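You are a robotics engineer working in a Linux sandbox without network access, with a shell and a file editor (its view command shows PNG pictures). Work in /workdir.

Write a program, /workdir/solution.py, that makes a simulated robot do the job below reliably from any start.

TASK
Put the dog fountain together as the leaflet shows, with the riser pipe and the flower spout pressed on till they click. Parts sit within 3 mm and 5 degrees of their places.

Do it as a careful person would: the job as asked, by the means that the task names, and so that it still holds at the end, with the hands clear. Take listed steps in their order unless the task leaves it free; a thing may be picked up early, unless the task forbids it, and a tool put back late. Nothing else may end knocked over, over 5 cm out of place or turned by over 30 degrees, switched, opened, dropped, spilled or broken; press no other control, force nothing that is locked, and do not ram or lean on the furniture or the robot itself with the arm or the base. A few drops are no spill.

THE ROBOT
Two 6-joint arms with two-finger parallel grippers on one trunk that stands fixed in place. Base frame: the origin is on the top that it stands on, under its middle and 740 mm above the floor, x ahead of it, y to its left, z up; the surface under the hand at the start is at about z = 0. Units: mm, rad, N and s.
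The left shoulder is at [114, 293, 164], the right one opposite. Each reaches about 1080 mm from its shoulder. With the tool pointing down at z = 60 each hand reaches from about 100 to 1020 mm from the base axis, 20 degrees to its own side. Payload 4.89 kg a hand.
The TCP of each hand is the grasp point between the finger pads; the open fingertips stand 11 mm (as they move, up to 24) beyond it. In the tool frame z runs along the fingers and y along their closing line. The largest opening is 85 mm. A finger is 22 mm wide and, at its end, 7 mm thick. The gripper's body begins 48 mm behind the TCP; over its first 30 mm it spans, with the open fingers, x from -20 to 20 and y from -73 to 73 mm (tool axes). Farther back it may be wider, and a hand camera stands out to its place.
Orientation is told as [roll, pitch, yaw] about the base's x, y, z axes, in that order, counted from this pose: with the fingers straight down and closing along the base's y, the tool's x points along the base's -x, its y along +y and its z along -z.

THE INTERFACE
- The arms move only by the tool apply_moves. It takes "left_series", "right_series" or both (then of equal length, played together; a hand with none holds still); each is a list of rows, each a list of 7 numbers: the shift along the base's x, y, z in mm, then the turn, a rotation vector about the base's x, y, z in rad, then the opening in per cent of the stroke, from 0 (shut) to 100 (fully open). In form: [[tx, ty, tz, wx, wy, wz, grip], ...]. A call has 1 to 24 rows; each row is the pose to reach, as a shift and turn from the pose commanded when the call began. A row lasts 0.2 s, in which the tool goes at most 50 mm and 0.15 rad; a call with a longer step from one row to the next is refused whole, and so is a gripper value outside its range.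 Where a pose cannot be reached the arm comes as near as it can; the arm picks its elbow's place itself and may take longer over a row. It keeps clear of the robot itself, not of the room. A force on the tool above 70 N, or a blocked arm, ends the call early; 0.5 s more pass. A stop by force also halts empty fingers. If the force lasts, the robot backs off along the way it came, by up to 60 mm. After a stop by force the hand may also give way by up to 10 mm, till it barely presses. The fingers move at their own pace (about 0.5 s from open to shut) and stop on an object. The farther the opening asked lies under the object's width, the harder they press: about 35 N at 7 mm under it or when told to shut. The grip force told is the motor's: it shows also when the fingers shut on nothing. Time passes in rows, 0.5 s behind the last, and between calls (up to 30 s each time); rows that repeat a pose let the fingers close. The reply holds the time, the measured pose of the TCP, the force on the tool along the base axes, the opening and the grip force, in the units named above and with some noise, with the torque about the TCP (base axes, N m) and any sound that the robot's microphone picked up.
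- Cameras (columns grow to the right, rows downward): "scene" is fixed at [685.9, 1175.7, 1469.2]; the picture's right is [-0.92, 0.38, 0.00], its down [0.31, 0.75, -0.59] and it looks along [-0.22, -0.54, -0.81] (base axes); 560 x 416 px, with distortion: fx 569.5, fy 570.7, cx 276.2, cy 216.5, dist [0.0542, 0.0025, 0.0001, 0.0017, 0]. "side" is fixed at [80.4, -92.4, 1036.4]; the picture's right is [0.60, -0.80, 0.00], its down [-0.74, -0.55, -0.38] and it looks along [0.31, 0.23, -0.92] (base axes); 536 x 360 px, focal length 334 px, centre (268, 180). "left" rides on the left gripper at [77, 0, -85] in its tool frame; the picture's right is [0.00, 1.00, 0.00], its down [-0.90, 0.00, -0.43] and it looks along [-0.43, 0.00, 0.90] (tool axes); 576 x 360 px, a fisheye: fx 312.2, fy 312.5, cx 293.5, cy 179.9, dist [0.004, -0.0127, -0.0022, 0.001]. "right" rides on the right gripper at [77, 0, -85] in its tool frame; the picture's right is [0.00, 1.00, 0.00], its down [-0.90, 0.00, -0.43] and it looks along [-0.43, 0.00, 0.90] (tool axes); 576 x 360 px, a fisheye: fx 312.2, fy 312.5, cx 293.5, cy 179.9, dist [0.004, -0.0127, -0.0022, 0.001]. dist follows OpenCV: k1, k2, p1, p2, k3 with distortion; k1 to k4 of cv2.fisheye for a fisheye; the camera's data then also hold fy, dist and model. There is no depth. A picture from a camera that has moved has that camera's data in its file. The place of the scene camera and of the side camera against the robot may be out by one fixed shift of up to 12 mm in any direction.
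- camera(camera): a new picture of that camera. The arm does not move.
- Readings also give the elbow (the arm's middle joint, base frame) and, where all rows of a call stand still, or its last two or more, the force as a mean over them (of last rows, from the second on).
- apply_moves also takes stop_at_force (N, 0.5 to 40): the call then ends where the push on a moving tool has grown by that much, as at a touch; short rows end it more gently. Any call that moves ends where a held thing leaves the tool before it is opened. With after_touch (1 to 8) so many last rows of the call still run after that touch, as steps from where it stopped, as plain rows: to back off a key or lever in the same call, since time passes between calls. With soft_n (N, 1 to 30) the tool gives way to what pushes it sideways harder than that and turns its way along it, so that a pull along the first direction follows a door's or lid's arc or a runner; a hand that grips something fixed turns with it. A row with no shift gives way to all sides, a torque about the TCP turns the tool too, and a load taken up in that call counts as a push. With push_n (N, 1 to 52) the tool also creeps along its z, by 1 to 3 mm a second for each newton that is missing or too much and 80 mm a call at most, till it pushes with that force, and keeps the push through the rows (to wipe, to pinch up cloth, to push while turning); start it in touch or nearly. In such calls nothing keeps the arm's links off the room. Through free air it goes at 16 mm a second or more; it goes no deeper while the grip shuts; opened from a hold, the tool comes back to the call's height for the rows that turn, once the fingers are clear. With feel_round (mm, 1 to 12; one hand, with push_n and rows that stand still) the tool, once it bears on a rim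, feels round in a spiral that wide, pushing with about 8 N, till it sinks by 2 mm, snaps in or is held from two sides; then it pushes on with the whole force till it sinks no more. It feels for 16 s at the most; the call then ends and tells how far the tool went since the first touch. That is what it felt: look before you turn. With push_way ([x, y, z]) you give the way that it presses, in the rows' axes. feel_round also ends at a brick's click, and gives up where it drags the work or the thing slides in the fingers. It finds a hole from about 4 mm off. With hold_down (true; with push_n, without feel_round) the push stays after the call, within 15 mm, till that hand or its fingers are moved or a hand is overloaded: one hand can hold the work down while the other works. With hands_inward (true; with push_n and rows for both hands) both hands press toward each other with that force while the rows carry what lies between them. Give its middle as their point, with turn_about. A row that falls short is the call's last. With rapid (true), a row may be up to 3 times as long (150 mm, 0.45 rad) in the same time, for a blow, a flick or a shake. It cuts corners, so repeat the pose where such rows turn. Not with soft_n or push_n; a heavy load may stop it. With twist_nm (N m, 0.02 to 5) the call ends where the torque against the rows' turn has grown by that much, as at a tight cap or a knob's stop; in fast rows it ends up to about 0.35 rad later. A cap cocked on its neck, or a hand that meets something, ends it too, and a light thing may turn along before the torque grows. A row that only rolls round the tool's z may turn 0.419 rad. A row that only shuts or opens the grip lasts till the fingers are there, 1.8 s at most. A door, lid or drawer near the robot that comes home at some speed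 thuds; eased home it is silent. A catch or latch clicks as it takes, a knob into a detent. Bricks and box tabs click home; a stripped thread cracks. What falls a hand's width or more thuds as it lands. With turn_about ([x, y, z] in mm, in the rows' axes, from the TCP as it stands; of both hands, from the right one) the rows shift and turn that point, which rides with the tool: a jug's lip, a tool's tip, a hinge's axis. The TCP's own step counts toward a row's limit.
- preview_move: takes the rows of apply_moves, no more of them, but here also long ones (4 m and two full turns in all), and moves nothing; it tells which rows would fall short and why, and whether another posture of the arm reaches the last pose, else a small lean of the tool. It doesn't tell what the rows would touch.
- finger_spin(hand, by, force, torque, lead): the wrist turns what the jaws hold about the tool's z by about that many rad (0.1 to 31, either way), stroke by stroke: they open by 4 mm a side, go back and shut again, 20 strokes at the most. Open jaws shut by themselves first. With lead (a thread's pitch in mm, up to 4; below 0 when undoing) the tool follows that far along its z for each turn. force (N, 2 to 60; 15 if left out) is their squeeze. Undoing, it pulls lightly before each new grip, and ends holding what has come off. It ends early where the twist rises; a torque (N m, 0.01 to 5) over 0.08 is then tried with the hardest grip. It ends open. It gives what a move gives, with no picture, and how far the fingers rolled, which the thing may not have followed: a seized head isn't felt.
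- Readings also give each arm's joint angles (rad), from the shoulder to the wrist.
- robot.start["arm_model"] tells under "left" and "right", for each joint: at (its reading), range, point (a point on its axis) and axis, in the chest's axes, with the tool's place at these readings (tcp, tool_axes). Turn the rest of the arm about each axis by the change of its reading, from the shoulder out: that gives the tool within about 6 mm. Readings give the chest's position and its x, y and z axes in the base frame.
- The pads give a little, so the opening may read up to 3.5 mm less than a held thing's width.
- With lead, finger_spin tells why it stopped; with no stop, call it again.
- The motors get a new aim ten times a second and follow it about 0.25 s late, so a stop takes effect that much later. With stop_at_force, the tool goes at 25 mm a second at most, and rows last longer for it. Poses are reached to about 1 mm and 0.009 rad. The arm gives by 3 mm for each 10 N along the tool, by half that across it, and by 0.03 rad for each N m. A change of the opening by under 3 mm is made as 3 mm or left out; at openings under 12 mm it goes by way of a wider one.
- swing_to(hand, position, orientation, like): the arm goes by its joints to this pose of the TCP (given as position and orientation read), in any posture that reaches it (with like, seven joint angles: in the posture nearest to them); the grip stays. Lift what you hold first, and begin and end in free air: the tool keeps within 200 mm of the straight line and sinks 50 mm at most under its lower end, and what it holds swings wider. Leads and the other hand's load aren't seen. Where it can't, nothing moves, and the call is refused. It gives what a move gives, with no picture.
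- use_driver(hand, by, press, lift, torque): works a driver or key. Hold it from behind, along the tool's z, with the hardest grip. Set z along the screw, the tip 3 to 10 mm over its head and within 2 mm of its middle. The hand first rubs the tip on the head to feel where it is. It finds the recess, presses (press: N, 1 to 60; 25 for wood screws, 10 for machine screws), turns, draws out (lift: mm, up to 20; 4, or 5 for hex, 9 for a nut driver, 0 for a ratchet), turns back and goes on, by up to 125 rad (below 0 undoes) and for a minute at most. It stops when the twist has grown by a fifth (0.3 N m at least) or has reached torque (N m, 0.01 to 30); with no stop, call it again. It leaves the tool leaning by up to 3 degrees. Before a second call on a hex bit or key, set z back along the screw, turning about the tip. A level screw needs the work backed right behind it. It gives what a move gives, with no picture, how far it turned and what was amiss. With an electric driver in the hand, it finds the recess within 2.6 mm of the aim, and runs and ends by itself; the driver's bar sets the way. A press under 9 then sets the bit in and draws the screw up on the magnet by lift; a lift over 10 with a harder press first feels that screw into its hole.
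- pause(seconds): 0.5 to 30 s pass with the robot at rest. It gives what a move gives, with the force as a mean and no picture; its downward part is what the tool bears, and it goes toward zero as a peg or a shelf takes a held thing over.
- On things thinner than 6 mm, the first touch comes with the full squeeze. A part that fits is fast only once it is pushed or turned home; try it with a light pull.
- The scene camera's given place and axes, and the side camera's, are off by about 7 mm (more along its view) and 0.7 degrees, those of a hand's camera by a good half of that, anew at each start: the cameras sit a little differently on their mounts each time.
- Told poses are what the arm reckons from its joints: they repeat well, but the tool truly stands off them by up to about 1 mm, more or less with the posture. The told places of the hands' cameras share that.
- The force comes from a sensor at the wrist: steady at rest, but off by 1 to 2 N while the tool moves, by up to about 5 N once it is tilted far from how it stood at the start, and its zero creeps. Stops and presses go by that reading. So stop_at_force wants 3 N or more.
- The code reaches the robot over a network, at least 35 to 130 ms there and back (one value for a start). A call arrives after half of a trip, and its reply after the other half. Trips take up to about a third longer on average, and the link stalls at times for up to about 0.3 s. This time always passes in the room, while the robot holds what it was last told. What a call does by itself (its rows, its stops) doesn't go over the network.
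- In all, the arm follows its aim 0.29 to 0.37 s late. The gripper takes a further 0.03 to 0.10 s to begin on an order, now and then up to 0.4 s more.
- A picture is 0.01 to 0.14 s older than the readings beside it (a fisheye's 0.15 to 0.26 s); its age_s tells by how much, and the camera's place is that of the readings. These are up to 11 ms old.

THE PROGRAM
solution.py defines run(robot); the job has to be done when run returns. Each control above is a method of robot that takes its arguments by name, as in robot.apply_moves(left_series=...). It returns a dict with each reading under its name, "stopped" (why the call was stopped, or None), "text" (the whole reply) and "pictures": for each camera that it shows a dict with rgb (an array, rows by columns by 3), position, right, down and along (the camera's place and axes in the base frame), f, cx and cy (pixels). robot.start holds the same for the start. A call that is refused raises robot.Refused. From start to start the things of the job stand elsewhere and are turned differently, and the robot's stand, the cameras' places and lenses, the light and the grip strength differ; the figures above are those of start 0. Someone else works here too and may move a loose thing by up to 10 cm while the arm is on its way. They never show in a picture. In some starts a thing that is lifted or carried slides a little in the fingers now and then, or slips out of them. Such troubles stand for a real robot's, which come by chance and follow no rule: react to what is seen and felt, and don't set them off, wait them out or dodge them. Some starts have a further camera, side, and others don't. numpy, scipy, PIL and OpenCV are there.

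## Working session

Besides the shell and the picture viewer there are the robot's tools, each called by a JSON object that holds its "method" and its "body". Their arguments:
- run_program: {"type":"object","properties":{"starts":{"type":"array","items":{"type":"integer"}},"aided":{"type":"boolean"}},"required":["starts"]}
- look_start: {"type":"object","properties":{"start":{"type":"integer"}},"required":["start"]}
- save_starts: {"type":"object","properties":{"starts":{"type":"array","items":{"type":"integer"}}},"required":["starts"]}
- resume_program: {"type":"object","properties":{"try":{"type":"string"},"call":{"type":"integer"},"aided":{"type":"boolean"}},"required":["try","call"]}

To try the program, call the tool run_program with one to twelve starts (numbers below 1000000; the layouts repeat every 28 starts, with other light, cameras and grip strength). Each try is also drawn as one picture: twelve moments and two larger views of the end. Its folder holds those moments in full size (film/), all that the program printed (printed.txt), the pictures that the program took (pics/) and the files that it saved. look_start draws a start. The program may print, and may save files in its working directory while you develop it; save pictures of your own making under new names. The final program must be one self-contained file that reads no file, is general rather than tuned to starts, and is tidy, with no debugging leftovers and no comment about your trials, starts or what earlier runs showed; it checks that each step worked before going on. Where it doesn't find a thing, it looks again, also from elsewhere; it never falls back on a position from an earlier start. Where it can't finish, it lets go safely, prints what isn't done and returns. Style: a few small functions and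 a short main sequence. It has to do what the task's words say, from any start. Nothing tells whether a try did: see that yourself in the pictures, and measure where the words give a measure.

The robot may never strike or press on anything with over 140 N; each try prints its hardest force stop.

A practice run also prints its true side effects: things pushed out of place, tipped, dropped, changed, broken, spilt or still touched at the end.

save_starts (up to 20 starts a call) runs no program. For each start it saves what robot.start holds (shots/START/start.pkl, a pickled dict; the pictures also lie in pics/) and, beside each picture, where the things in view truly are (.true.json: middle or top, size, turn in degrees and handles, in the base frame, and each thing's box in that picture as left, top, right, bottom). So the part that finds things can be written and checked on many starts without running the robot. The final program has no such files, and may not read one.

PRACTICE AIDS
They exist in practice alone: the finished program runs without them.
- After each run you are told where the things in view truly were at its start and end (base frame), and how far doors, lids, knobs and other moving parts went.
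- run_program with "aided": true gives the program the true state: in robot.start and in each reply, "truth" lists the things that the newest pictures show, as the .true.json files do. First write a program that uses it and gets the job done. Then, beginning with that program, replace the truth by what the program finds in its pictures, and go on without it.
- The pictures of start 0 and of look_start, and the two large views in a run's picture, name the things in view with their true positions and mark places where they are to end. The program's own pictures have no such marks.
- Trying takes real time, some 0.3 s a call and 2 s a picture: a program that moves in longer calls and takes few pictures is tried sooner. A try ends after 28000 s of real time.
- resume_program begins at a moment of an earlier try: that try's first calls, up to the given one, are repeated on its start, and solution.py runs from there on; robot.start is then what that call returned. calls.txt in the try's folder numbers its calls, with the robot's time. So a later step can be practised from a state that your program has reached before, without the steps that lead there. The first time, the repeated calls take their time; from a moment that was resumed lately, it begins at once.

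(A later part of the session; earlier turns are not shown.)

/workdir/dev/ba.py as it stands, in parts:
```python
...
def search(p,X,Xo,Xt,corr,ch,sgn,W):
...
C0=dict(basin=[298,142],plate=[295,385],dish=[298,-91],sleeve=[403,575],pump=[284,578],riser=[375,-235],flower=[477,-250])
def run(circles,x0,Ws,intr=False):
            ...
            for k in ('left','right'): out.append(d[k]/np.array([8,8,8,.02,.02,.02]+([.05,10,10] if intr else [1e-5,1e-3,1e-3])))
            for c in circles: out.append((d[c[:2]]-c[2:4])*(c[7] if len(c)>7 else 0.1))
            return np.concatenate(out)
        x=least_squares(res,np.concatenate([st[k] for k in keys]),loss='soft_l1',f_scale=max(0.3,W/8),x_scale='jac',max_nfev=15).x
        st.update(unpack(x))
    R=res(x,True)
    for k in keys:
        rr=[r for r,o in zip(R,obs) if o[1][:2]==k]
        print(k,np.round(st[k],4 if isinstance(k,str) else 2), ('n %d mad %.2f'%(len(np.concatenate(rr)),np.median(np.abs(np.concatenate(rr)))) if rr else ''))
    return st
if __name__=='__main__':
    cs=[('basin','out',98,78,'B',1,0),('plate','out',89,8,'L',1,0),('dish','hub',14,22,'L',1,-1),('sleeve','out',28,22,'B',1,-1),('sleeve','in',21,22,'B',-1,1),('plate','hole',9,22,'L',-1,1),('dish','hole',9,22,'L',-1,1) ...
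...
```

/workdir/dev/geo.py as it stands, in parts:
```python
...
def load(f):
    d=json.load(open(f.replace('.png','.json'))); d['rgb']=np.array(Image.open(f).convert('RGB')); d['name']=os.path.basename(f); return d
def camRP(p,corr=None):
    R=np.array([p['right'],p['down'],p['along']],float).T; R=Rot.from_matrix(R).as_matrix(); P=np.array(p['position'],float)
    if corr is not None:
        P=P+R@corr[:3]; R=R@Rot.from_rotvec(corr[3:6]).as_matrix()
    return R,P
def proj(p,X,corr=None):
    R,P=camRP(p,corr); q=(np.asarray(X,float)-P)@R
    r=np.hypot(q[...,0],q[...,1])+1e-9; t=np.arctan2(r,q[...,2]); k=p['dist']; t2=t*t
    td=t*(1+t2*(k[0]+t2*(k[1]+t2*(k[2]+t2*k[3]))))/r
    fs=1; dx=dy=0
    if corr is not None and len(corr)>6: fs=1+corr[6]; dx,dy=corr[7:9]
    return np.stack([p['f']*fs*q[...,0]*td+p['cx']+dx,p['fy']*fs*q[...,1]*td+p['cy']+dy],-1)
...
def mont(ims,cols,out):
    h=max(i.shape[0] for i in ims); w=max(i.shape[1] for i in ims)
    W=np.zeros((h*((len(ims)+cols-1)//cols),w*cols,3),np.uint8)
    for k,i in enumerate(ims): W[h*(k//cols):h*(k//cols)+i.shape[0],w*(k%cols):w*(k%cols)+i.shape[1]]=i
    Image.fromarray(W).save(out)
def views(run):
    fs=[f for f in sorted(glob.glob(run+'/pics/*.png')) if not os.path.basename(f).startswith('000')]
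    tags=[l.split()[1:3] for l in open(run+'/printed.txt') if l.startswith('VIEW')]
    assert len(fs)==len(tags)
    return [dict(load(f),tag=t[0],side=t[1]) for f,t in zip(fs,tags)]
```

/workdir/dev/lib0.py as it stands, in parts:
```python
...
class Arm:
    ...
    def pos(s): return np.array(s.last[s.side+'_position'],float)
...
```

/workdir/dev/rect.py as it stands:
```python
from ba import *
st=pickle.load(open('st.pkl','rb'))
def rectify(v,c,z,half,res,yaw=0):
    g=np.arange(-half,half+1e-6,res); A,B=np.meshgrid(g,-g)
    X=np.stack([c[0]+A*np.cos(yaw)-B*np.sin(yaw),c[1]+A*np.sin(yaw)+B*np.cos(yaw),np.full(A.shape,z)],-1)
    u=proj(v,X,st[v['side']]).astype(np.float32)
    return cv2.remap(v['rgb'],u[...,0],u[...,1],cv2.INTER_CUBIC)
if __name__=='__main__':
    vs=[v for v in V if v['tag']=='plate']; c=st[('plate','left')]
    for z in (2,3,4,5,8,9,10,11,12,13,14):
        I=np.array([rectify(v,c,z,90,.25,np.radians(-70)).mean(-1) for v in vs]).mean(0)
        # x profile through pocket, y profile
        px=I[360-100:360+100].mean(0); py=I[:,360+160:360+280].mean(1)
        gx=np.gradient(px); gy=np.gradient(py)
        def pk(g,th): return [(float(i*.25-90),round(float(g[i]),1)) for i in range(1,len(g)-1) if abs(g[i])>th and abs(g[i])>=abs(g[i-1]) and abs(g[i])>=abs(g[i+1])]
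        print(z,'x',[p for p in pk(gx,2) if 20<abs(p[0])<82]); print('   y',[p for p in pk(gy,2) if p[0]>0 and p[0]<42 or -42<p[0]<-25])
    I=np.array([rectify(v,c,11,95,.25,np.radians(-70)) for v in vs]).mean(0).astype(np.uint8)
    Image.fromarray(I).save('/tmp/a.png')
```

View /tmp/a.png

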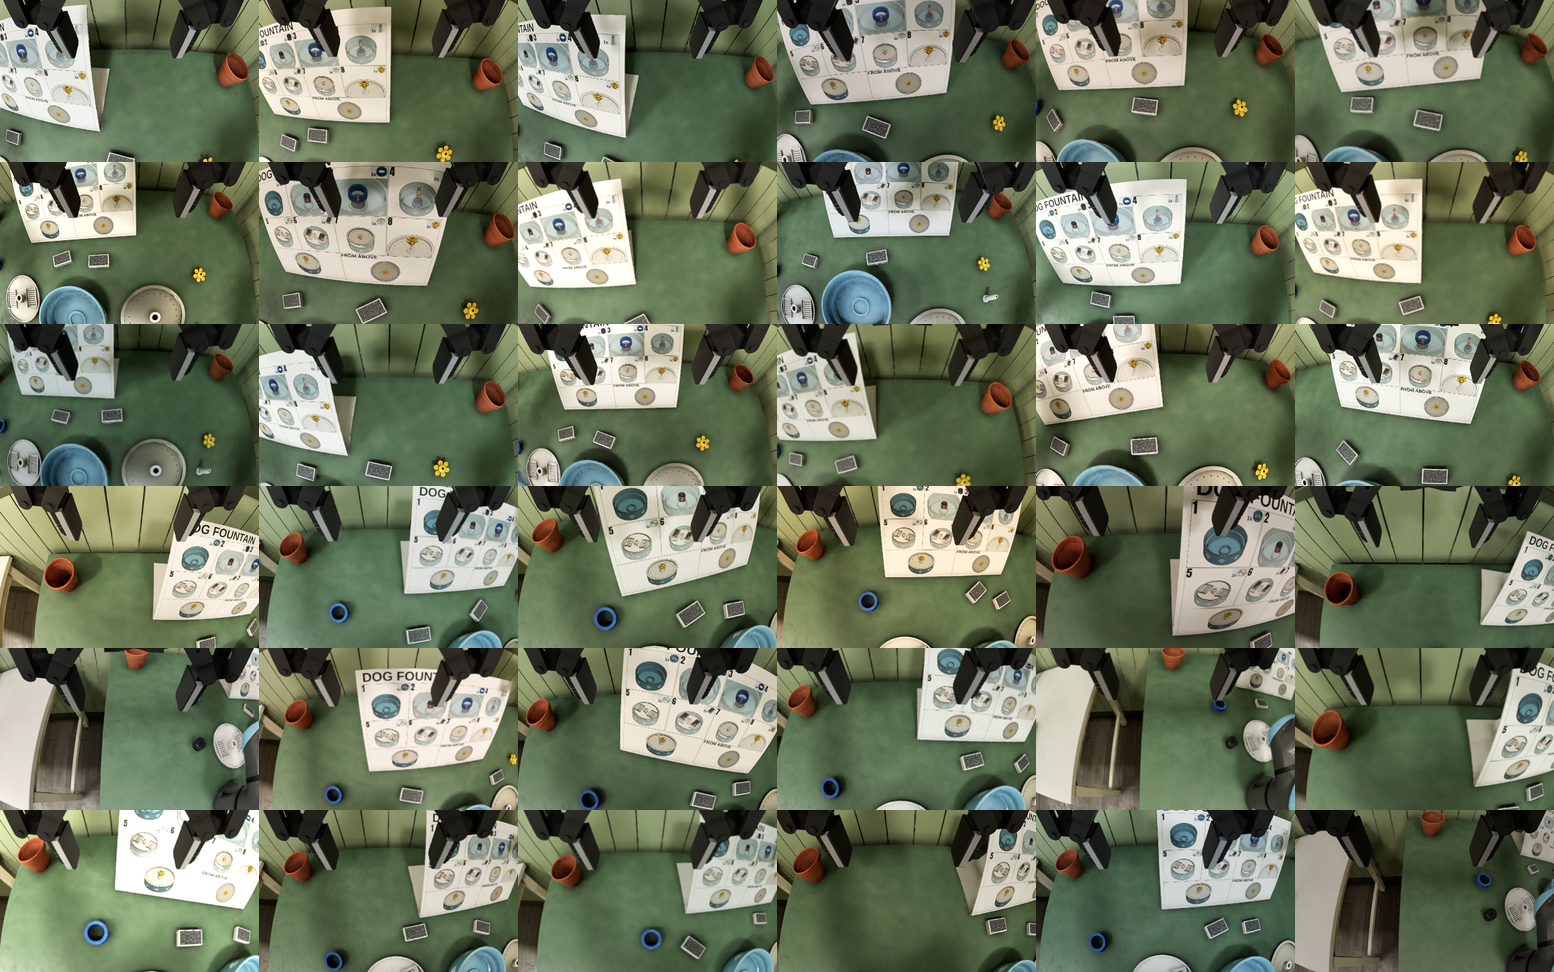

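```bash
cd /workdir/dev; cat > ba2.py <<'E'
# free fit of part dimensions (rings with rounding, cylinder sides)
from ba import *
np.set_printoptions(suppress=True)
st=pickle.load(open('st.pkl','rb'))
for v in V:
    a=cv2.GaussianBlur(v['rgb'].astype(np.float32)/255,(0,0),0.7); r,g,b=a[...,0],a[...,1],a[...,2]
    v['ch']=dict(R=r,G=g,BR=b-r,BG=b-g,RB=r-b,L=(r+g+b)/3)
def pts(kind,c,d,eye):
    if kind=='side':
        e=eye[:2]-c; D=np.hypot(*e); az=np.arctan2(e[1],e[0]); da=np.arccos(min(1,d[0]/D))
        a=np.repeat([az-da,az+da],10); z=np.tile(np.linspace(d[1],d[2],10),2)
        o=np.stack([np.cos(a),np.sin(a),0*a],1); X=np.c_[c+o[:,:2]*d[0],z]
        return X,o,np.tile([0,0,1.],(20,1))
    a=np.linspace(0,2*np.pi,72,endpoint=False); o=np.stack([np.cos(a),np.sin(a),0*a],1); t=np.cross([0,0,1],o)
    X=np.c_[c+o[:,:2]*d[0],np.full(72,d[1])]
    if len(d)>2:
        n=np.cross(t,eye-X); n/=np.linalg.norm(n,axis=1)[:,None]; n*=np.sign((n*o).sum(1))[:,None]; X=X+d[2]*n
    return X,o,t
def run2(es,st,Ws,mount=False):
    st=dict(st)
    objs=sorted({(e[0],v['side']) for e in es for v in V if v['tag']==e[0]})
    for o in objs: st.setdefault(o,np.array(C0[o[0]],float)+([1,0] if o[1]=='right' else [0,0]))
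    for e in es: st[e[:2]]=np.array(e[3],float)
    keys=(['left','right'] if mount else [])+objs+[e[:2] for e in es]
    def unpack(x):
        d=dict(st);i=0
        for k in keys: n=len(st[k]); d[k]=x[i:i+n]; i+=n
        return d
    for W in Ws:
        obs=[]
        for e in es:
            for v in V:
                if v['tag']!=e[0]: continue
                eye=camRP(v,st[v['side']])[1]
                X,o,t=pts(e[2],st[(e[0],v['side'])],st[e[:2]],eye)
                q,n,ok=search(v,X,X+.5*o,X+.5*t,st[v['side']],e[4],e[5],W)
                face=((eye-X)*o).sum(1)
                if e[2]=='near': ok&=face>3
                if e[2]=='far': ok&=face<-3
                if e[2]=='side' and np.hypot(*(eye[:2]-X[0,:2]))<30: ok[:]=False
                obs.append((v,e,q,n,ok,eye))
        def res(x,split=False):
            d=unpack(x); out=[]
            for v,e,q,n,ok,eye in obs:
                out.append(((proj(v,pts(e[2],d[(e[0],v['side'])],d[e[:2]],eye)[0],d[v['side']])-q)*n).sum(1)[ok])
            if split: return out
            for k in ('left','right'): out.append(d[k]/np.array([8,8,8,.02,.02,.02,1e-5,1e-3,1e-3]))
            for e in es: out.append((d[e[:2]]-e[3])*(0.1 if e[2]!='side' else np.array([.1,10,10])))
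            return np.concatenate(out)
        x=least_squares(res,np.concatenate([st[k] for k in keys]),loss='soft_l1',f_scale=max(0.2,W/10),x_scale='jac',max_nfev=12).x
        st.update(unpack(x))
    R=res(x,True)
    for k in keys:
        rr=[r for r,o in zip(R,obs) if o[1][:2]==k]
        print(k,np.round(st[k][:6],4 if isinstance(k,str) else 2), ('n %d mad %.2f'%(len(np.concatenate(rr)),np.median(np.abs(np.concatenate(rr)))) if rr else ''))
    return st
if __name__=='__main__':
    es=[('basin','out','all',[96,76,2],'BR',1),('basin','in','near',[93,77,-1],'L',-1),('basin','ringin','all',[22,12],'L',-1),('basin','ringout','far',[27.5,12],'L',1),('basin','ledge','near',[81,44],'L',1),
    ('plate','out','all',[88.5,8,1],'R',1),('plate','in','all',[86,9],'R',-1),('plate','hole','all',[8.7,22],'R',-1),
    ('dish','hub','far',[16.3,22],'R',1),('dish','hole','all',[8.7,22],'R',-1),('dish','out','all',[99,9],'R',1),('dish','in','near',[88,9],'R',-1),
    ('sleeve','out','far',[28,22],'BG',1),('sleeve','in','near',[21,22],'BG',-1),('sleeve','foot','near',[28,0],'BG',1)]
    st=run2(es,st,[3,2,2],True)
    es=[('pump','top','far',[20,30],'G',-1),('pump','foot','near',[20,1],'G',-1),('pump','side','side',[20,5,26],'G',-1),
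    ('riser','hole','all',[3.5,66],'R',-1),('riser','top','far',[6,66],'R',1),('riser','foot','near',[13,1],'R',1),('riser','tube','side',[8,30,52],'R',1),
    ('flower','hole','all',[3.3,33],'R',-1)]
    st=run2(es,st,[6,4,3,2])
    pickle.dump(st,open('st2.pkl','wb'))
E
time python3 ba2.py
```

```text
left [-2.3195 -3.3497  7.9434 -0.0003 -0.0053  0.005 ] 
right [-9.2277  4.1036 -2.6314 -0.0026  0.0091 -0.0033] 
('basin', 'left') [298.06 141.64] 
('basin', 'right') [299.53 142.07] 
('dish', 'right') [299.01 -91.41] 
('plate', 'left') [295.08 384.34] 
('sleeve', 'left') [402.88 573.78] 
('basin', 'out') [92.44 73.61  6.24] n 708 mad 0.26
('basin', 'in') [93. 77. -1.] n 0 mad nan
('basin', 'ringin') [22.33 12.69] n 859 mad 0.30
('basin', 'ringout') [28.   14.48] n 675 mad 0.18
('basin', 'ledge') [81. 44.] n 0 mad nan
('plate', 'out') [87.94  7.79  1.83] n 369 mad 0.18
('plate', 'in') [86.24  8.45] n 389 mad 0.18
('plate', 'hole') [ 8.67 21.45] n 432 mad 0.34
('dish', 'hub') [16.26 21.38] n 293 mad 0.16
('dish', 'hole') [ 8.55 21.74] n 431 mad 0.26
('dish', 'out') [99.36  8.63] n 333 mad 0.14
('dish', 'in') [88.  9.] n 0 mad nan
('sleeve', 'out') [28.35 21.36] n 250 mad 0.19
('sleeve', 'in') [20.54 21.77] n 108 mad 0.23
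('sleeve', 'foot') [28.3  -0.33] n 96 mad 0.34
('flower', 'right') [ 478.44 -250.64] 
('pump', 'left') [284.31 577.05] 
('riser', 'right') [ 376.18 -234.93] 
('pump', 'top') [20.07 27.12] n 237 mad 0.23
('pump', 'foot') [20.09  0.5 ] n 90 mad 0.22
('pump', 'side') [20.05  5.   26.  ] n 68 mad 0.57
('riser', 'hole') [ 3.07 65.91] n 357 mad 0.19
('riser', 'top') [ 5.85 65.29] n 182 mad 0.43
('riser', 'foot') [13.38  3.59] n 139 mad 0.16
('riser', 'tube') [ 8.28 30.   52.  ] n 77 mad 0.33
('flower', 'hole') [ 3.66 33.02] n 286 mad 0.28
numpy/_core/fromnumeric.py:3860: RuntimeWarning: Mean of empty slice.
  return _methods._mean(a, axis=axis, dtype=dtype,
numpy/_core/_methods.py:144: RuntimeWarning: invalid value encountered in scalar divide
  ret = ret.dtype.type(ret / rcount)

real	0m21.485s
user	0m24.463s
sys	0m0.408s
```

```bash
cd /workdir/dev; cat > r2.py <<'E'
from rect import *
import rect
rect.st.update(pickle.load(open('st2.pkl','rb'))); st=rect.st
vs=[v for v in V if v['tag']=='flower']; c=st[('flower','right')]
ims=[]
for z in (20,22,24,26):
    I=np.array([rectify(v,c,z,30,.15,np.radians(-145)) for v in vs]).mean(0).astype(np.uint8)
    for k in range(0,401,67): I[k,::4]=255; I[::4,k]=255
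    ims.append(I)
mont(ims,4,'/tmp/a.png')
vs=[v for v in V if v['tag']=='filter']
for z in (15,16,17,18):
    I=np.array([rectify(v,[453,-31],z,45,.25,np.radians(23))[...,0] for v in vs]).mean(0)
    gx=np.gradient(I[100:260].mean(0)); gy=np.gradient(I[:,130:230].mean(1))
    def pk(g,th): return [(float(i*.25-45),round(float(g[i]),1)) for i in range(1,len(g)-1) if abs(g[i])>th and abs(g[i])>=abs(g[i-1]) and abs(g[i])>=abs(g[i+1])]
    print(z,pk(gx,5),pk(gy,5))
E
python3 r2.py
```

```text
15 [(-20.5, 25.2), (-17.25, -23.4), (17.5, 23.3), (20.0, -25.4)] [(-32.75, 17.0), (-29.75, -17.1), (31.0, 14.9), (33.75, -17.3)]
16 [(-20.25, 25.3), (-17.25, -24.3), (17.25, 23.6), (19.75, -25.3)] [(-34.75, 6.0), (-32.5, 18.7), (-29.75, -21.0), (31.0, 19.6), (33.5, -19.8)]
17 [(-20.25, 25.6), (-17.25, -24.8), (17.25, 24.3), (19.75, -25.4)] [(-35.0, 6.1), (-32.25, 18.0), (-29.5, -22.2), (30.75, 22.0), (33.25, -20.5)]
18 [(-20.25, 25.3), (-17.25, -25.0), (17.0, 24.5), (19.5, -25.4)] [(-35.0, 6.3), (-32.0, 15.7), (-29.5, -20.4), (30.75, 20.3), (33.0, -18.8)]
```

View /tmp/a.png

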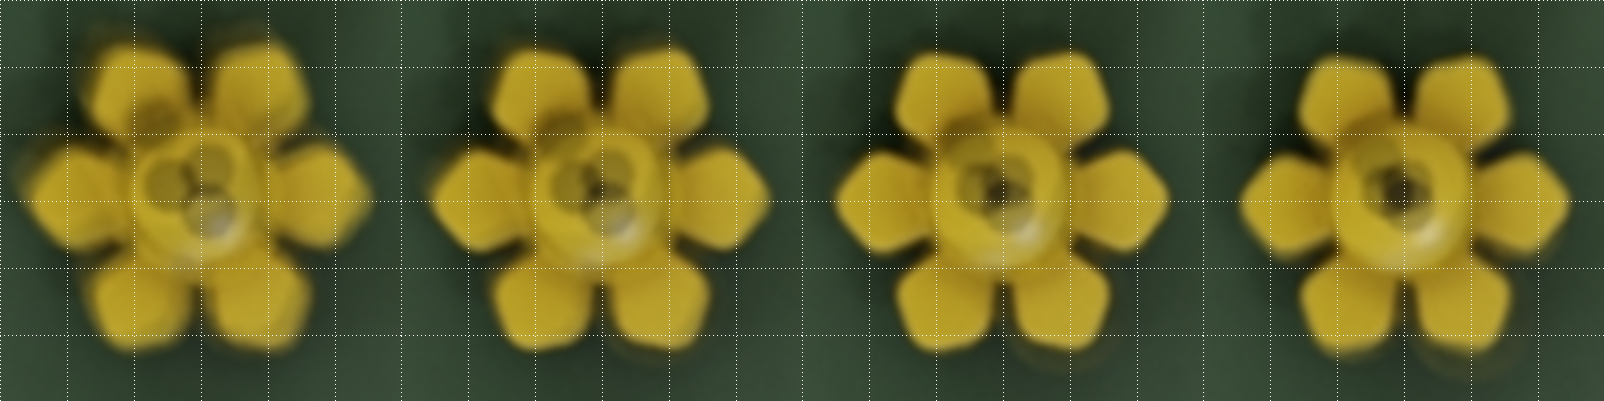

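```bash
cd /workdir/dev; cat > p1_models.py <<'E'
"""Puts the dog fountain together in the order of its leaflet.

The parts are found by fitting edge models to the pictures of the hand cameras,
whose mounts are calibrated on the basin first. Units: mm, rad, N.
"""
from collections import namedtuple
from dataclasses import dataclass

import cv2
import numpy as np
from scipy.spatial.transform import Rotation

UP = np.array([0.0, 0.0, 1.0])


class Pose(namedtuple("Pose", "rot pos")):
    """A rigid frame: a 3 x 3 rotation and a position."""

    def __call__(self, points):
        return np.asarray(points) @ self.rot.T + self.pos

    def __matmul__(self, other):
        return Pose(self.rot @ other.rot, self(other.pos))

    def inverse(self):
        return Pose(self.rot.T, -self.rot.T @ self.pos)

    def nudged(self, twist, axes=np.eye(3)):
        """Shifted by twist[:3] and turned about its origin by twist[3:], both in the given axes."""
        return Pose(turn_by(axes @ twist[3:]) @ self.rot, self.pos + axes @ twist[:3])

    @property
    def yaw(self):
        return np.arctan2(-self.rot[0, 1], self.rot[1, 1])

    @property
    def tilt(self):
        return np.arccos(np.clip(self.rot[2, 2], -1, 1))


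def turn_by(vector):
    return Rotation.from_rotvec(vector).as_matrix()


def upright(x, y, z=0.0, yaw=0.0):
    return Pose(turn_by(yaw * UP), np.array([x, y, z], float))


def wrap(angle, period):
    return (angle + period / 2) % period - period / 2


def unit(vectors):
    return vectors / (np.linalg.norm(vectors, axis=-1, keepdims=True) + 1e-9)


def apart(a, b):
    """The level distance between two points."""
    return np.hypot(a[0] - b[0], a[1] - b[1])


# ---------------------------------------------------------------- the parts

# A mix of red, green and blue that is higher just inside an edge than just outside it.
LIGHT, DARK = (1, 0, 0), (-1, 0, 0)
PALE, BLACK = (0, 1, 0), (0, -1, 0)
SKY, NAVY, NOT_NAVY, YELLOW = (-1, 0, 1), (0, -1, 1), (0, 1, -1), (1, 0, -1)


def facing(points, outward, eye, arc):
    """Which points lie on the arc that is 'near' to the eye, 'far' from it, or on either."""
    toward = (unit(eye - points) * outward).sum(1)
    return {"near": toward > 0.03, "far": toward < 0.03, "all": toward < 2}[arc]


def ring(radius, z, colour, arc="all", rounding=0.0):
    """A level circle about the part's axis, or the outline of a round lip on that circle."""
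    angles = np.linspace(0, 2 * np.pi, int(np.clip(2.5 * radius, 20, 100)), endpoint=False)
    outward = np.c_[np.cos(angles), np.sin(angles), 0 * angles]
    points, along = radius * outward + z * UP, np.cross(UP, outward)

    def seen_from(eye):
        keep = facing(points, outward, eye, arc)
        bulge = rounding * unit(np.cross(along, eye - points))
        return (points + bulge)[keep], outward[keep], along[keep], colour
    return seen_from


def flanks(radius, low, high, colour):
    """The two lines that bound an upright cylinder in a picture."""
    heights = np.arange(low, high, 3.0)

    def seen_from(eye):
        spread = np.arccos(min(1, radius / (np.hypot(*eye[:2]) + 1e-9)))
        angles = np.repeat(np.arctan2(eye[1], eye[0]) + np.array([-spread, spread]), len(heights))
        outward = np.c_[np.cos(angles), np.sin(angles), 0 * angles]
        points = radius * outward + np.tile(heights, 2)[:, None] * UP
        keep = np.full(len(points), spread > 1.1)
        return points[keep], outward[keep], np.tile(UP, (keep.sum(), 1)), colour
    return seen_from


def lines(segments, z, colour, arc="all", spacing=4.0):
    """Level straight edges, each with its inside on its left."""
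    points, along = [], []
    for start, end in np.array(segments, float):
        count = max(2, round(np.linalg.norm(end - start) / spacing))
        for share in (np.arange(count) + 1) / (count + 1):
            points.append([*(start + share * (end - start)), z])
            along.append([*unit(end - start), 0])
    points, along = np.array(points), np.array(along)
    outward = np.cross(along, UP)

    def seen_from(eye):
        keep = facing(points, outward, eye, arc)
        return points[keep], outward[keep], along[keep], colour
    return seen_from


def oblong(half_x, half_y, x=0.0, y=0.0):
    corners = [(x + half_x, y - half_y), (x + half_x, y + half_y),
               (x - half_x, y + half_y), (x - half_x, y - half_y)]
    return list(zip(corners, corners[1:] + corners[:1]))


def petals():
    corners = np.array([(13, -5.6, 0), (18, -7.6, 0), (25.2, 0, 0), (18, 7.6, 0), (13, 5.6, 0)])
    turned = [upright(0, 0, yaw=k * np.pi / 3)(corners)[:, :2] for k in range(6)]
    return [pair for petal in turned for pair in zip(petal, petal[1:])]


@dataclass(frozen=True, eq=False)
class Part:
    """A part in its own frame, whose origin is the middle of its foot."""
    name: str
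    edges: list
    solids: list          # (radius, low z, high z) of cylinders that hide what lies behind them
    radius: float
    height: float
    period: float = 0.0   # the turn after which it looks the same; 0 if it is round
    width: float = 0.0    # between the fingers
    tips: float = 0.0     # height of the fingertips over its foot when it is held
    seat: float = 0.0     # height of its foot in the finished fountain


POCKET = 52.0  # from the middle of the filter plate to the middle of a pocket
SLATS = [side for x in (-POCKET, POCKET) for k in range(8) for side in oblong(14.2, 1.6, x, 7.4 * (k - 3.5))[1::2]]

BASIN = Part("basin", [ring(92.5, 73.7, SKY, rounding=6.1), ring(28, 14.3, PALE, "far"), ring(22.3, 13, BLACK)],
             [], 98, 78)
PUMP = Part("pump", [ring(20, 27.3, BLACK, "far"), ring(20, 0.5, BLACK, "near"), flanks(20, 4, 26, BLACK)],
            [(20, 0, 28)], 20, 42, width=40, tips=12, seat=6)
SLEEVE = Part("foam sleeve", [ring(28.3, 21.6, NAVY, "far"), ring(20.6, 21.8, NOT_NAVY, "near"),
                              ring(28.3, 0, NAVY, "near"), flanks(28.3, 3, 20, NAVY)],
              [(28, 0, 22)], 28, 22, width=56, tips=5, seat=14)
RISER = Part("riser pipe", [ring(3.1, 66, DARK), ring(5.9, 65.4, LIGHT, "far"), ring(13.3, 3.6, LIGHT, "far"),
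                            ring(13.2, 0.5, LIGHT, "near"), flanks(8.2, 18, 55, LIGHT)],
             [(8, 0, 56), (6, 56, 66)], 13, 66, width=16, tips=30, seat=36)
PLATE = Part("filter plate", [ring(88, 7.9, LIGHT, rounding=1.8), ring(8.7, 21.8, DARK), lines(SLATS, 2.9, DARK, spacing=9)],
             [(89, 0, 3), (16, 0, 22)], 89, 22, period=np.pi, width=32, tips=7, seat=44)
FILTER = Part("carbon filter", [lines(oblong(17.25, 30.2), 17, DARK), lines(oblong(20.1, 33), 17, LIGHT, "far"),
                                lines(oblong(20.1, 33), 0.5, LIGHT, "near")],
              [(20, 0, 17)], 39, 17, period=np.pi, width=66, tips=8, seat=47)
DISH = Part("drinking dish", [ring(99.3, 8.8, LIGHT), ring(16.3, 21.6, LIGHT, "far"), ring(8.6, 21.8, DARK)],
            [(98, 0, 2), (16, 0, 22)], 99, 22, width=32, tips=7, seat=70)
FLOWER = Part("flower spout", [lines(petals(), 24.5, YELLOW), ring(3.6, 33, DARK)],
              [(11, 0, 29)], 25, 33, period=np.pi / 3, width=43, tips=14, seat=92)
E
cat > p2_vision.py <<'E'


# ---------------------------------------------------------------- seeing

Outline = namedtuple("Outline", "points outward along colour")
Matches = namedtuple("Matches", "points pixels normals found")
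Sighting = namedtuple("Sighting", "pose quality")

ON_TABLE = np.array([20, 20, 0, 0, 0, 0.3])           # how far a fit may move a pose, along and about each axis
IN_FINGERS = np.array([8, 0.5, 8, 0.005, 0.15, 0.01])
MOUNT_PLAY = np.array([6, 6, 6, 0.012, 0.012, 0.012])


def finger_reach(gap):
    """How far the fingertips stand beyond the TCP at this opening."""
    return np.sqrt(57.15 ** 2 - (gap / 2 - 5.2) ** 2) - 32.6


def hidden(points, eye, solids):
    """Which points lie behind one of the upright cylinders."""
    rays = eye - points
    result = np.zeros(len(points), bool)
    for radius, low, high in solids:
        ends = (np.array([[low + 0.6], [high - 0.6]]) - points[:, 2]) / (rays[:, 2] + 1e-9)
        first, last = np.maximum(ends.min(0), 0), np.minimum(ends.max(0), 1)
        nearest = -(points * rays)[:, :2].sum(1) / ((rays[:, :2] ** 2).sum(1) + 1e-9)
        closest = points + np.clip(nearest, first, last)[:, None] * rays
        result |= (first < last) & (np.hypot(closest[:, 0], closest[:, 1]) < radius - 0.6)
    return result


def outline(part, eye):
    """The points of the part's edges that an eye sees, all in the part's frame."""
    pieces = [edge(eye) for edge in part.edges]
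    columns = [np.concatenate([piece[k] for piece in pieces]) for k in range(3)]
    columns.append(np.concatenate([np.tile(piece[3], (len(piece[0]), 1)) for piece in pieces]))
    shown = ~hidden(columns[0], eye, part.solids)
    return Outline(*(column[shown] for column in columns))


def sample(image, pixels):
    flat = pixels.reshape(len(pixels), -1, 2).astype(np.float32)
    return cv2.remap(image, flat, None, cv2.INTER_LINEAR).reshape(pixels.shape[:-1] + image.shape[2:])


class View:
    """A picture from a hand's fisheye camera, with the place of the tool that took it."""

    def __init__(self, picture, tool, gap, mount):
        self.lens, self.tool, self.mount = picture, tool, mount
        self.image = cv2.GaussianBlur(np.asarray(picture["rgb"], np.float32) / 255, (0, 0), 0.8)
        axes = Rotation.from_matrix(np.array([picture[key] for key in ("right", "down", "along")]).T)
        self.told = Pose(axes.as_matrix(), np.array(picture["position"], float))
        self.clear = self.clear_of_fingers(gap)
        self.screens = []  # (pose, solids) of things that stand in the way

    @property
    def camera(self):
        return self.told.nudged(self.mount, self.told.rot)

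    def project(self, points):
        local = self.camera.inverse()(points)
        off_axis = np.hypot(local[..., 0], local[..., 1]) + 1e-9
        angle = np.arctan2(off_axis, local[..., 2])
        scale = angle * np.polyval([*self.lens["dist"][::-1], 1], angle ** 2) / off_axis
        focal, centre = (self.lens["f"], self.lens["fy"]), (self.lens["cx"], self.lens["cy"])
        return local[..., :2] * scale[..., None] * focal + centre

    def clear_of_fingers(self, gap):
        clear = np.zeros(self.image.shape[:2], np.uint8)
        clear[4:-4, 4:-4] = 1
        margin = 1.5 if self.mount.any() else 9
        tip, pad = finger_reach(gap), gap / 2
        for side in (-1, 1):
            for sections in ([(tip + margin, 11, 0, 8), (tip - 38, 11, 0, 22)],
                             [(tip - 34, 14, 0, 24), (tip - 48, 20, -4, 28), (-50, 20, 5 - pad, 75 - pad)]):
                corners = [(sign * (half + margin), side * (pad + y), z) for z, half, inner, outer in sections
                           for sign in (-1, 1) for y in (inner - margin, outer + margin)]
                cv2.fillConvexPoly(clear, cv2.convexHull(self.project(self.tool(corners)).astype(np.int32)), 0)
        return clear.astype(np.float32)

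    def shows(self, points):
        result = sample(self.clear, self.project(points)) > 0.99
        for pose, solids in self.screens:
            into = pose.inverse()
            result &= ~hidden(into(points), into(self.camera.pos), solids)
        return result

    def edges(self, part, pose):
        """The part's outline with its pixels and their outward normals."""
        seen = outline(part, pose.inverse()(self.camera.pos))
        pixels, ahead, outside = self.project(pose(seen.points + np.stack([0 * seen.along, seen.along, seen.outward]) / 2))
        normals = unit((ahead - pixels)[:, ::-1] * (1, -1))
        normals *= np.where((normals * (outside - pixels)).sum(1) < 0, -1, 1)[:, None]
        return seen, pixels, normals

    def contrast(self, inner, outer, colour):
        """How much more of an edge's colour there is at the inner pixels, for the light there."""
        a, b = sample(self.image, inner), sample(self.image, outer)
        return ((a - b) * colour[:, None]).sum(-1), (a + b).mean(-1) / 2 + 0.1


def match(part, pose, view, window):
    """Looks for each point of the outline along its normal, up to window pixels away."""
    seen, pixels, normals = view.edges(part, pose)
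    shown = view.shows(pose(seen.points))
    if not shown.any():
        return Matches(np.zeros((0, 3)), np.zeros((0, 2)), np.zeros((0, 2)), np.zeros(0, bool))
    pixels, normals = pixels[shown], normals[shown]
    steps = np.arange(-window - 0.5, window + 0.6, 0.5)
    probes = pixels[:, None] + steps[:, None] * normals[:, None]
    step, light = view.contrast(probes - normals[:, None], probes + normals[:, None], seen.colour[shown])
    before, at, after = step[:, :-2], step[:, 1:-1], step[:, 2:]
    strength = at / light[:, 1:-1] * ((at >= before) & (at > after))
    rows = np.arange(len(pixels))
    best = rows, np.argmax(np.tanh(strength / 0.2) * np.exp(-0.5 * (steps[1:-1] / window) ** 2), axis=1)
    bend = np.minimum(before[best] - 2 * at[best] + after[best], -1e-9)
    offset = steps[1:-1][best[1]] + np.clip(0.25 * (before[best] - after[best]) / bend, -0.5, 0.5)
    return Matches(seen.points[shown], pixels + offset[:, None] * normals, normals, strength[best] > 0.025)


def misses(matches, pose, view):
    """How many pixels each matched point lies off its edge."""
    off = ((view.project(pose(matches.points)) - matches.pixels) * matches.normals).sum(1)
    return off[matches.found]


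def solve(residuals, values, play, scale):
    """A few robust Gauss-Newton steps on values that are expected to lie within play of zero."""
    free = np.diag(play)[play > 0]
    for _ in range(3):
        now = residuals(values)
        slopes = np.array([(residuals(values + 1e-4 * step) - now) / 1e-4 for step in free])
        weighted = slopes / (1 + (now / scale) ** 2) / (2 * scale) ** 2
        pull = weighted @ now + (values[play > 0] / play[play > 0])
        values = values - np.linalg.solve(weighted @ slopes.T + np.eye(len(free)), pull) @ free
    return values


def quality(part, pose, view):
    """The share of the visible outline that lies on an edge in the picture."""
    matches = match(part, pose, view, 2)
    return (np.abs(misses(matches, pose, view)) < 1.1).sum() / max(len(matches.found), 20)


def fit(part, guess, view, play=ON_TABLE, axes=np.eye(3), windows=(6, 4, 2.5, 2)):
    """Moves the guessed pose till the part's outline lies on the edges in the picture."""
    play = play * [1, 1, 1, 1, 1, part.period > 0]
    twist = np.zeros(6)
    for window in windows:
        matches = match(part, guess.nudged(twist, axes), view, window)
        twist = solve(lambda t: misses(matches, guess.nudged(t, axes), view), twist, play, window / 5)
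    pose = guess.nudged(twist, axes)
    return Sighting(pose, quality(part, pose, view))


def rough_scores(part, pose, view, shifts):
    """How well the picture agrees with the part's outline at each of many shifts of a pose."""
    seen, pixels, normals = view.edges(part, pose)
    some = slice(None, None, max(1, len(pixels) // 45))
    probes = pixels[some, None] + view.project(pose.pos + shifts) - view.project(pose.pos)
    across = 1.5 * normals[some, None]
    step, light = view.contrast(probes - across, probes + across, seen.colour[some])
    shown = sample(view.clear, probes)
    return (np.tanh(step / light / 0.15) * shown).sum(0) / np.maximum(shown.sum(0), 0.7 * len(probes))


def search(part, view, centre, reach, z=0.0):
    """The likeliest places of the upright part within reach of a point, best first."""
    pitch = np.clip((view.camera.pos[2] - z) / 130, 1, 3)
    shifts = np.mgrid[-6:6, -6:6, 0:1].reshape(3, -1).T * pitch
    spans = [np.arange(-np.ceil(half / pitch / 12), half / pitch / 12 + 0.5) for half in np.broadcast_to(reach, 2)]
    tiles = np.stack(np.meshgrid(*spans, [0]), -1).reshape(-1, 3) * 12 * pitch + [centre[0], centre[1], z]
    ranked = []
    for tile in tiles[view.shows(tiles)]:
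        for yaw in np.arange(0, part.period or 0.1, np.pi / 18):
            scores = rough_scores(part, upright(*tile, yaw), view, shifts)
            ranked.append((scores.max(), *(tile + shifts[scores.argmax()]), yaw))
    guesses = []
    for _, *place in sorted(ranked, reverse=True):
        if len(guesses) < 6 and all(apart(place, other) > 10 for other in guesses):
            guesses.append(place)
    sightings = [fit(part, upright(*place), view, windows=(4, 2.5, 2)) for place in guesses]
    return sorted(sightings, key=lambda sighting: -sighting.quality)


def fit_mount(views, basin):
    """Finds how the camera truly sits on the hand from several views of the basin."""
    def residuals(values):
        for view in views:
            view.mount = values[:6]
        return np.concatenate([misses(m, basin.nudged(values[6:]), view) for m, view in zip(matches, views)])

    values = np.r_[views[0].mount, np.zeros(6)]
    for window in (24, 14, 8, 4, 2.5, 2):
        matches = [match(BASIN, basin.nudged(values[6:]), view, window) for view in views]
        values = solve(residuals, values, np.r_[MOUNT_PLAY, 20, 20, 0, 0, 0, 0], window / 5)
        residuals(values)
    return values[:6], basin.nudged(values[6:])
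E
cat > tv.py <<'E'
exec(open('/workdir/dev/p1_models.py').read()); exec(open('/workdir/dev/p2_vision.py').read())
import geo,time,pickle
from PIL import Image
np.set_printoptions(suppress=True,precision=3,linewidth=200)
CAMT=Pose(np.array([[0,1,0],[-0.9023,0,-0.4311],[-0.4311,0,0.9023]]).T,np.array([77.,0,-85]))
def mk(p,mount,gap=85):
    R,P=geo.camRP(p); return View(p,Pose(R,P)@CAMT.inverse(),gap,np.array(mount,float))
def draw(view,items,sc=1,box=None,gamma=0.8):
    im=np.asarray(view.lens['rgb']); im=(255*(im/255.)**gamma).astype(np.uint8)
    im=cv2.resize(im,None,fx=sc,fy=sc,interpolation=cv2.INTER_CUBIC)
    cs,_=cv2.findContours(view.clear.astype(np.uint8),cv2.RETR_LIST,cv2.CHAIN_APPROX_SIMPLE)
    cv2.drawContours(im,[(c*sc).astype(np.int32) for c in cs],-1,(255,128,0),1)
    for part,pose in items:
        m=match(part,pose,view,2)
        if not len(m.points): continue
        u=view.project(pose(m.points)); good=m.found&(abs(((u-m.pixels)*m.normals).sum(1))<1.1)
        for q,g in zip(u,good): cv2.circle(im,tuple(((q+.5)*sc*8-4).astype(int).tolist()),int(8*max(.6,sc*.4)),(0,255,0) if g else (255,0,0),-1,shift=3)
    if box is not None:
        c=(view.project(box[0])*sc).astype(int); h=int(box[1]*sc); im=np.pad(im,((h,h),(h,h),(0,0)))[max(c[1],0):max(c[1],0)+2*h,max(c[0],0):max(c[0],0)+2*h]
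    return np.ascontiguousarray(im[::-1,::-1])
if __name__=='__main__':
    V=geo.views('../runs/004_start0'); M={}
    for side in ('left','right'):
        vs=[mk(v,np.zeros(6)) for v in V if v['side']==side and v['tag']=='basin']
        t=time.time(); s=search(BASIN,vs[4],(300,150),100); print([(q.pose.pos,round(q.quality,2)) for q in s[:3]],time.time()-t)
        M[side],b=fit_mount(vs,s[0].pose); print(M[side],b.pos,[round(quality(BASIN,b,v),2) for v in vs],time.time()-t)
    P=dict(sleeve=(SLEEVE,(403,575)),pump=(PUMP,(284,578)),plate=(PLATE,(295,385)),dish=(DISH,(298,-91)),filter=(FILTER,(452,-31)),riser=(RISER,(375,-235)),flower=(FLOWER,(477,-250)),basin=(BASIN,(298,142)))
    ims=[];last=None
    for v in V:
        part,c=P[v['tag']]; w=mk(v,M[v['side']]); t=time.time()
        s=search(part,w,np.array(c)+7,30)
        print(v['tag'],v['side'],s[0].pose.pos[:2]-c,'%.1f'%np.degrees(s[0].pose.yaw),[round(float(q.quality),2) for q in s[:3]],'%.1fs'%(time.time()-t))
        if v['tag']!=last: ims.append(draw(w,[(part,s[0].pose)]))
        last=v['tag']
    geo.mont(ims,3,'/tmp/a.png')
E
python3 tv.py
```

```text
[(array([297.632, 147.116,   0.   ]), np.float64(0.43)), (array([386.699, 194.843,   0.   ]), np.float64(0.28)), (array([259.119,  62.46 ,   0.   ]), np.float64(0.22))] 0.09038329124450684
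[-1.971 -3.193  8.05   0.    -0.005 -0.004] [298.055 141.77    0.   ] [np.float64(0.96), np.float64(0.9), np.float64(0.95), np.float64(0.97), np.float64(0.98), np.float64(0.99)] 0.18923735618591309
[(array([292.262, 144.472,   0.   ]), np.float64(0.77)), (array([377.26 , 184.552,   0.   ]), np.float64(0.2)), (array([266.913, 236.116,   0.   ]), np.float64(0.19))] 0.08688497543334961
[-9.732  3.411 -2.543 -0.005  0.01   0.007] [299.48  142.055   0.   ] [np.float64(0.94), np.float64(0.97), np.float64(0.92), np.float64(0.97), np.float64(1.0), np.float64(1.0)] 0.18262338638305664
sleeve left [ 0.109 -0.947] -0.0 [0.99, 0.14, 0.11] 0.1s
sleeve left [-0.458 -1.278] -0.0 [0.97, 0.11, 0.1] 0.1s
sleeve left [-0.106 -1.071] -0.0 [1.0, 0.12, 0.08] 0.1s
sleeve left [-0.086 -1.007] -0.0 [1.0, 0.1, 0.07] 0.1s
sleeve left [-0.193 -0.845] -0.0 [0.97, 0.24, 0.12] 0.1s
pump left [ 0.418 -0.817] -0.0 [0.88, 0.36, 0.3] 0.0s
pump left [ 0.205 -0.844] -0.0 [0.7, 0.4, 0.29] 0.0s
pump left [ 0.4   -0.725] -0.0 [0.79, 0.32, 0.3] 0.0s
pump left [ 0.187 -0.806] -0.0 [0.98, 0.32, 0.26] 0.0s
pump left [ 0.038 -0.649] -0.0 [0.79, 0.38, 0.35] 0.1s
plate left [ 0.362 -0.372] 110.4 [1.0, 0.53, 0.35] 0.5s
plate left [ 0.369 -0.564] 110.4 [1.0, 0.48, 0.41] 0.5s
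plate left [ 0.364 -0.813] 110.3 [0.99, 0.61, 0.42] 0.5s
plate left [0.522 0.04 ] 110.3 [0.99, 0.51, 0.38] 0.5s
plate left [ 0.411 -0.56 ] 110.3 [1.0, 0.57, 0.36] 0.3s
plate left [ 0.563 -0.346] 110.3 [0.98, 0.47, 0.37] 0.3s
basin left [0.159 0.107] -0.0 [0.95, 0.18, 0.17] 0.0s
basin left [-0.019 -0.646] -0.0 [0.94, 0.17, 0.16] 0.0s
basin left [-0.039 -0.225] -0.0 [0.96, 0.19, 0.17] 0.0s
basin left [ 0.201 -0.422] -0.0 [0.97, 0.15, 0.14] 0.0s
basin left [ 0.089 -0.084] -0.0 [0.99, 0.18, 0.15] 0.0s
basin left [-0.092 -0.205] -0.0 [0.99, 0.14, 0.13] 0.0s
basin right [ 1.602 -0.025] -0.0 [0.94, 0.18, 0.16] 0.0s
basin right [1.479 0.108] -0.0 [0.97, 0.16, 0.16] 0.0s
basin right [1.578 0.098] -0.0 [0.92, 0.17, 0.14] 0.0s
basin right [1.411 0.035] -0.0 [0.97, 0.15, 0.12] 0.0s
basin right [1.429 0.069] -0.0 [1.0, 0.16, 0.13] 0.0s
basin right [1.413 0.046] -0.0 [1.0, 0.16, 0.15] 0.0s
dish right [ 0.773 -0.388] -0.0 [1.0, 0.18, 0.14] 0.0s
dish right [ 0.957 -0.642] -0.0 [0.95, 0.22, 0.16] 0.0s
dish right [ 0.907 -0.083] -0.0 [1.0, 0.18, 0.16] 0.0s
dish right [ 0.687 -0.818] -0.0 [0.89, 0.14, 0.09] 0.0s
dish right [ 0.912 -0.492] -0.0 [1.0, 0.15, 0.14] 0.0s
dish right [ 0.981 -0.419] -0.0 [1.0, 0.17, 0.14] 0.0s
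filter right [ 1.045 -0.901] 22.3 [1.0, 0.63, 0.6] 0.4s
filter right [ 0.67  -0.218] 22.3 [1.0, 0.67, 0.53] 0.4s
filter right [ 1.25  -0.886] 22.4 [0.92, 0.5, 0.48] 0.4s
riser right [ 0.705 -0.371] -0.0 [0.88, 0.23, 0.21] 0.1s
riser right [ 1.361 -0.318] -0.0 [0.8, 0.22, 0.2] 0.1s
riser right [0.869 0.174] -0.0 [0.9, 0.18, 0.17] 0.1s
riser right [ 1.075 -0.428] -0.0 [0.6, 0.13, 0.13] 0.1s
riser right [0.88  0.027] -0.0 [0.87, 0.33, 0.18] 0.1s
flower right [ 1.084 -1.016] 35.3 [0.53, 0.24, 0.2] 0.2s
flower right [0.905 0.012] 35.4 [0.5, 0.24, 0.24] 0.2s
flower right [ 1.044 -1.046] 35.1 [0.55, 0.17, 0.17] 0.2s
flower right [ 1.195 -0.6  ] 35.2 [0.55, 0.29, 0.26] 0.2s
```

View /tmp/a.png

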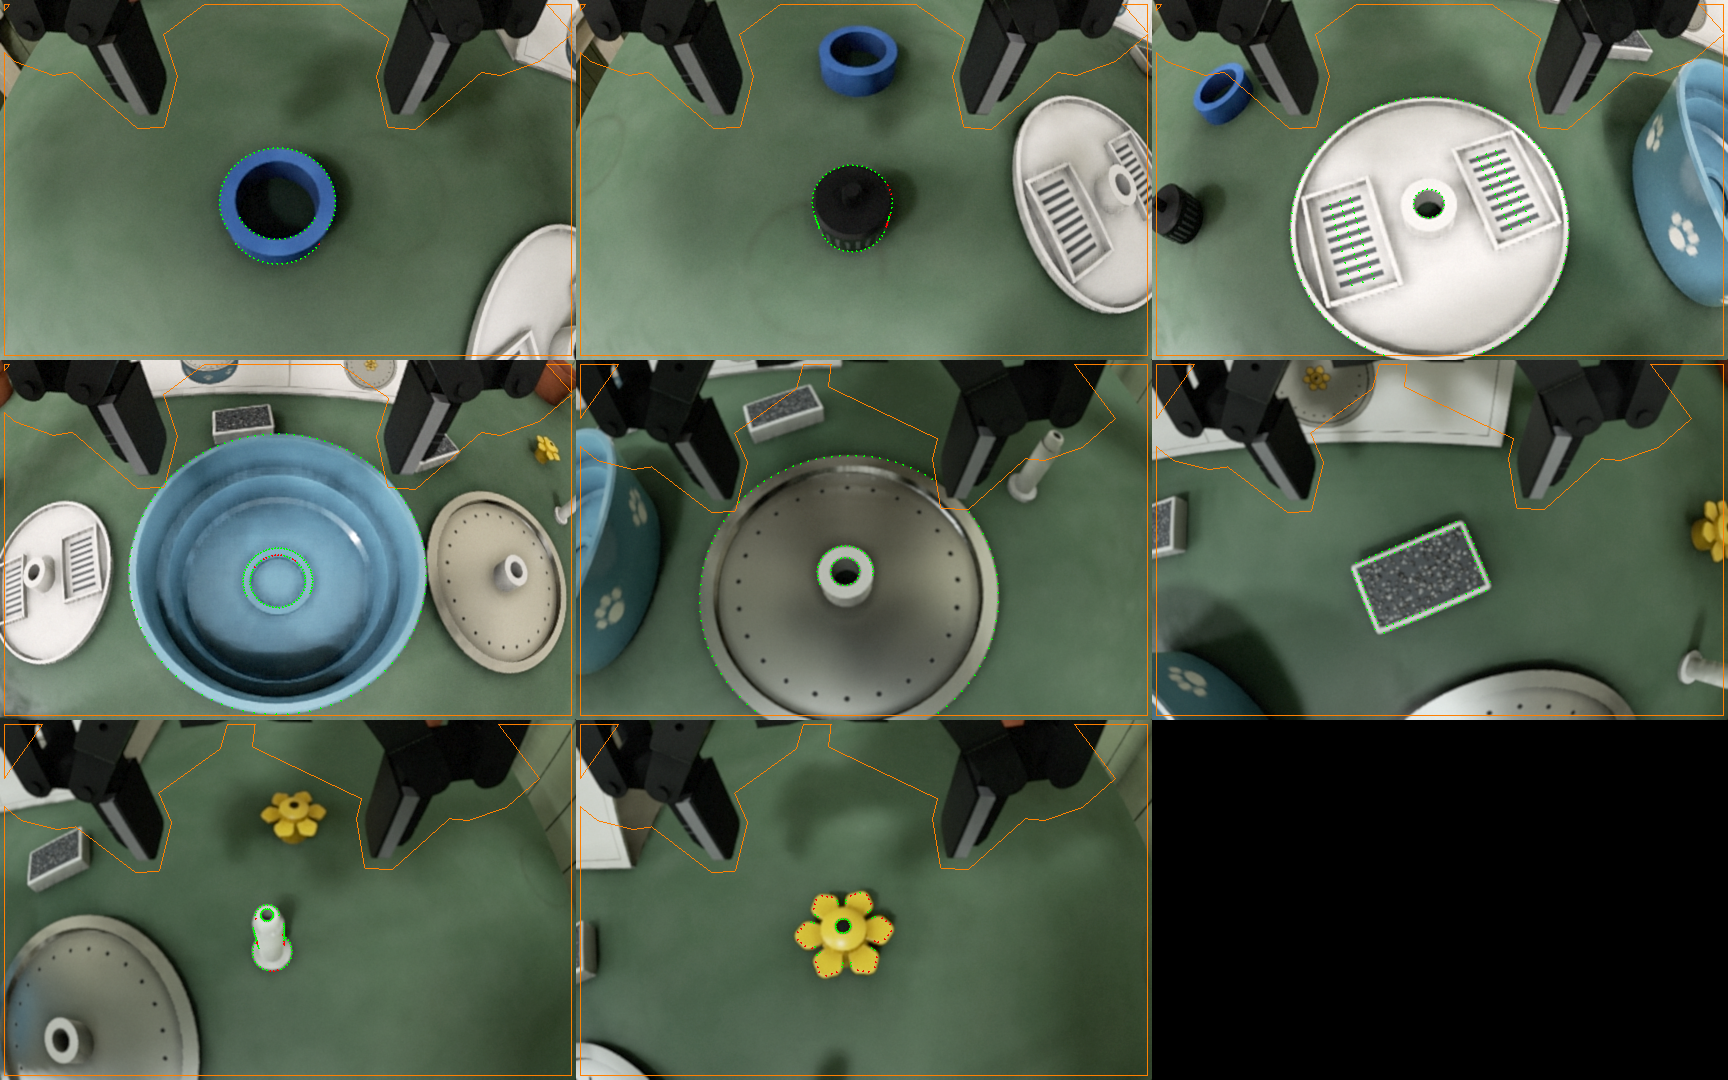

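```bash
cd /workdir/dev; cat > t2.py <<'E'
from tv import *
V=geo.views('../runs/004_start0'); M=np.array([-9.3,4.0,-2.6,-.003,.009,.003])
acc={}
for v in V:
    if v['tag']!='flower': continue
    w=mk(v,M); s=search(FLOWER,w,(478,-250),10)[0]
    m=match(FLOWER,s.pose,w,4); off=((m.pixels-w.project(s.pose(m.points)))*m.normals).sum(1)
    d=np.linalg.norm(w.camera.pos-s.pose([0,0,24]))/312
    for p,o,f in zip(m.points,off,m.found):
        if not f: continue
        k=round(np.arctan2(p[1],p[0])/(np.pi/3)); q=turn_by(-k*np.pi/3*UP)@p
        acc.setdefault(tuple(np.round([q[0],abs(q[1]),q[2]],1)) if p[2]<30 else 'hole',[]).append(o*d)
for k,v in acc.items(): print(k,len(v),np.round(np.percentile(v,[15,50,85]),2))
E
python3 t2.py
```

```text
(np.float64(14.7), np.float64(6.3), np.float64(24.5)) 48 [-0.05  0.16  0.55]
(np.float64(16.3), np.float64(6.9), np.float64(24.5)) 48 [-0.09  0.14  0.52]
(np.float64(19.8), np.float64(5.7), np.float64(24.5)) 47 [0.66 0.95 1.24]
(np.float64(21.6), np.float64(3.8), np.float64(24.5)) 47 [0.8  0.99 1.29]
(np.float64(23.4), np.float64(1.9), np.float64(24.5)) 48 [0.61 0.76 1.09]
hole 80 [-0.    0.07  0.15]
```

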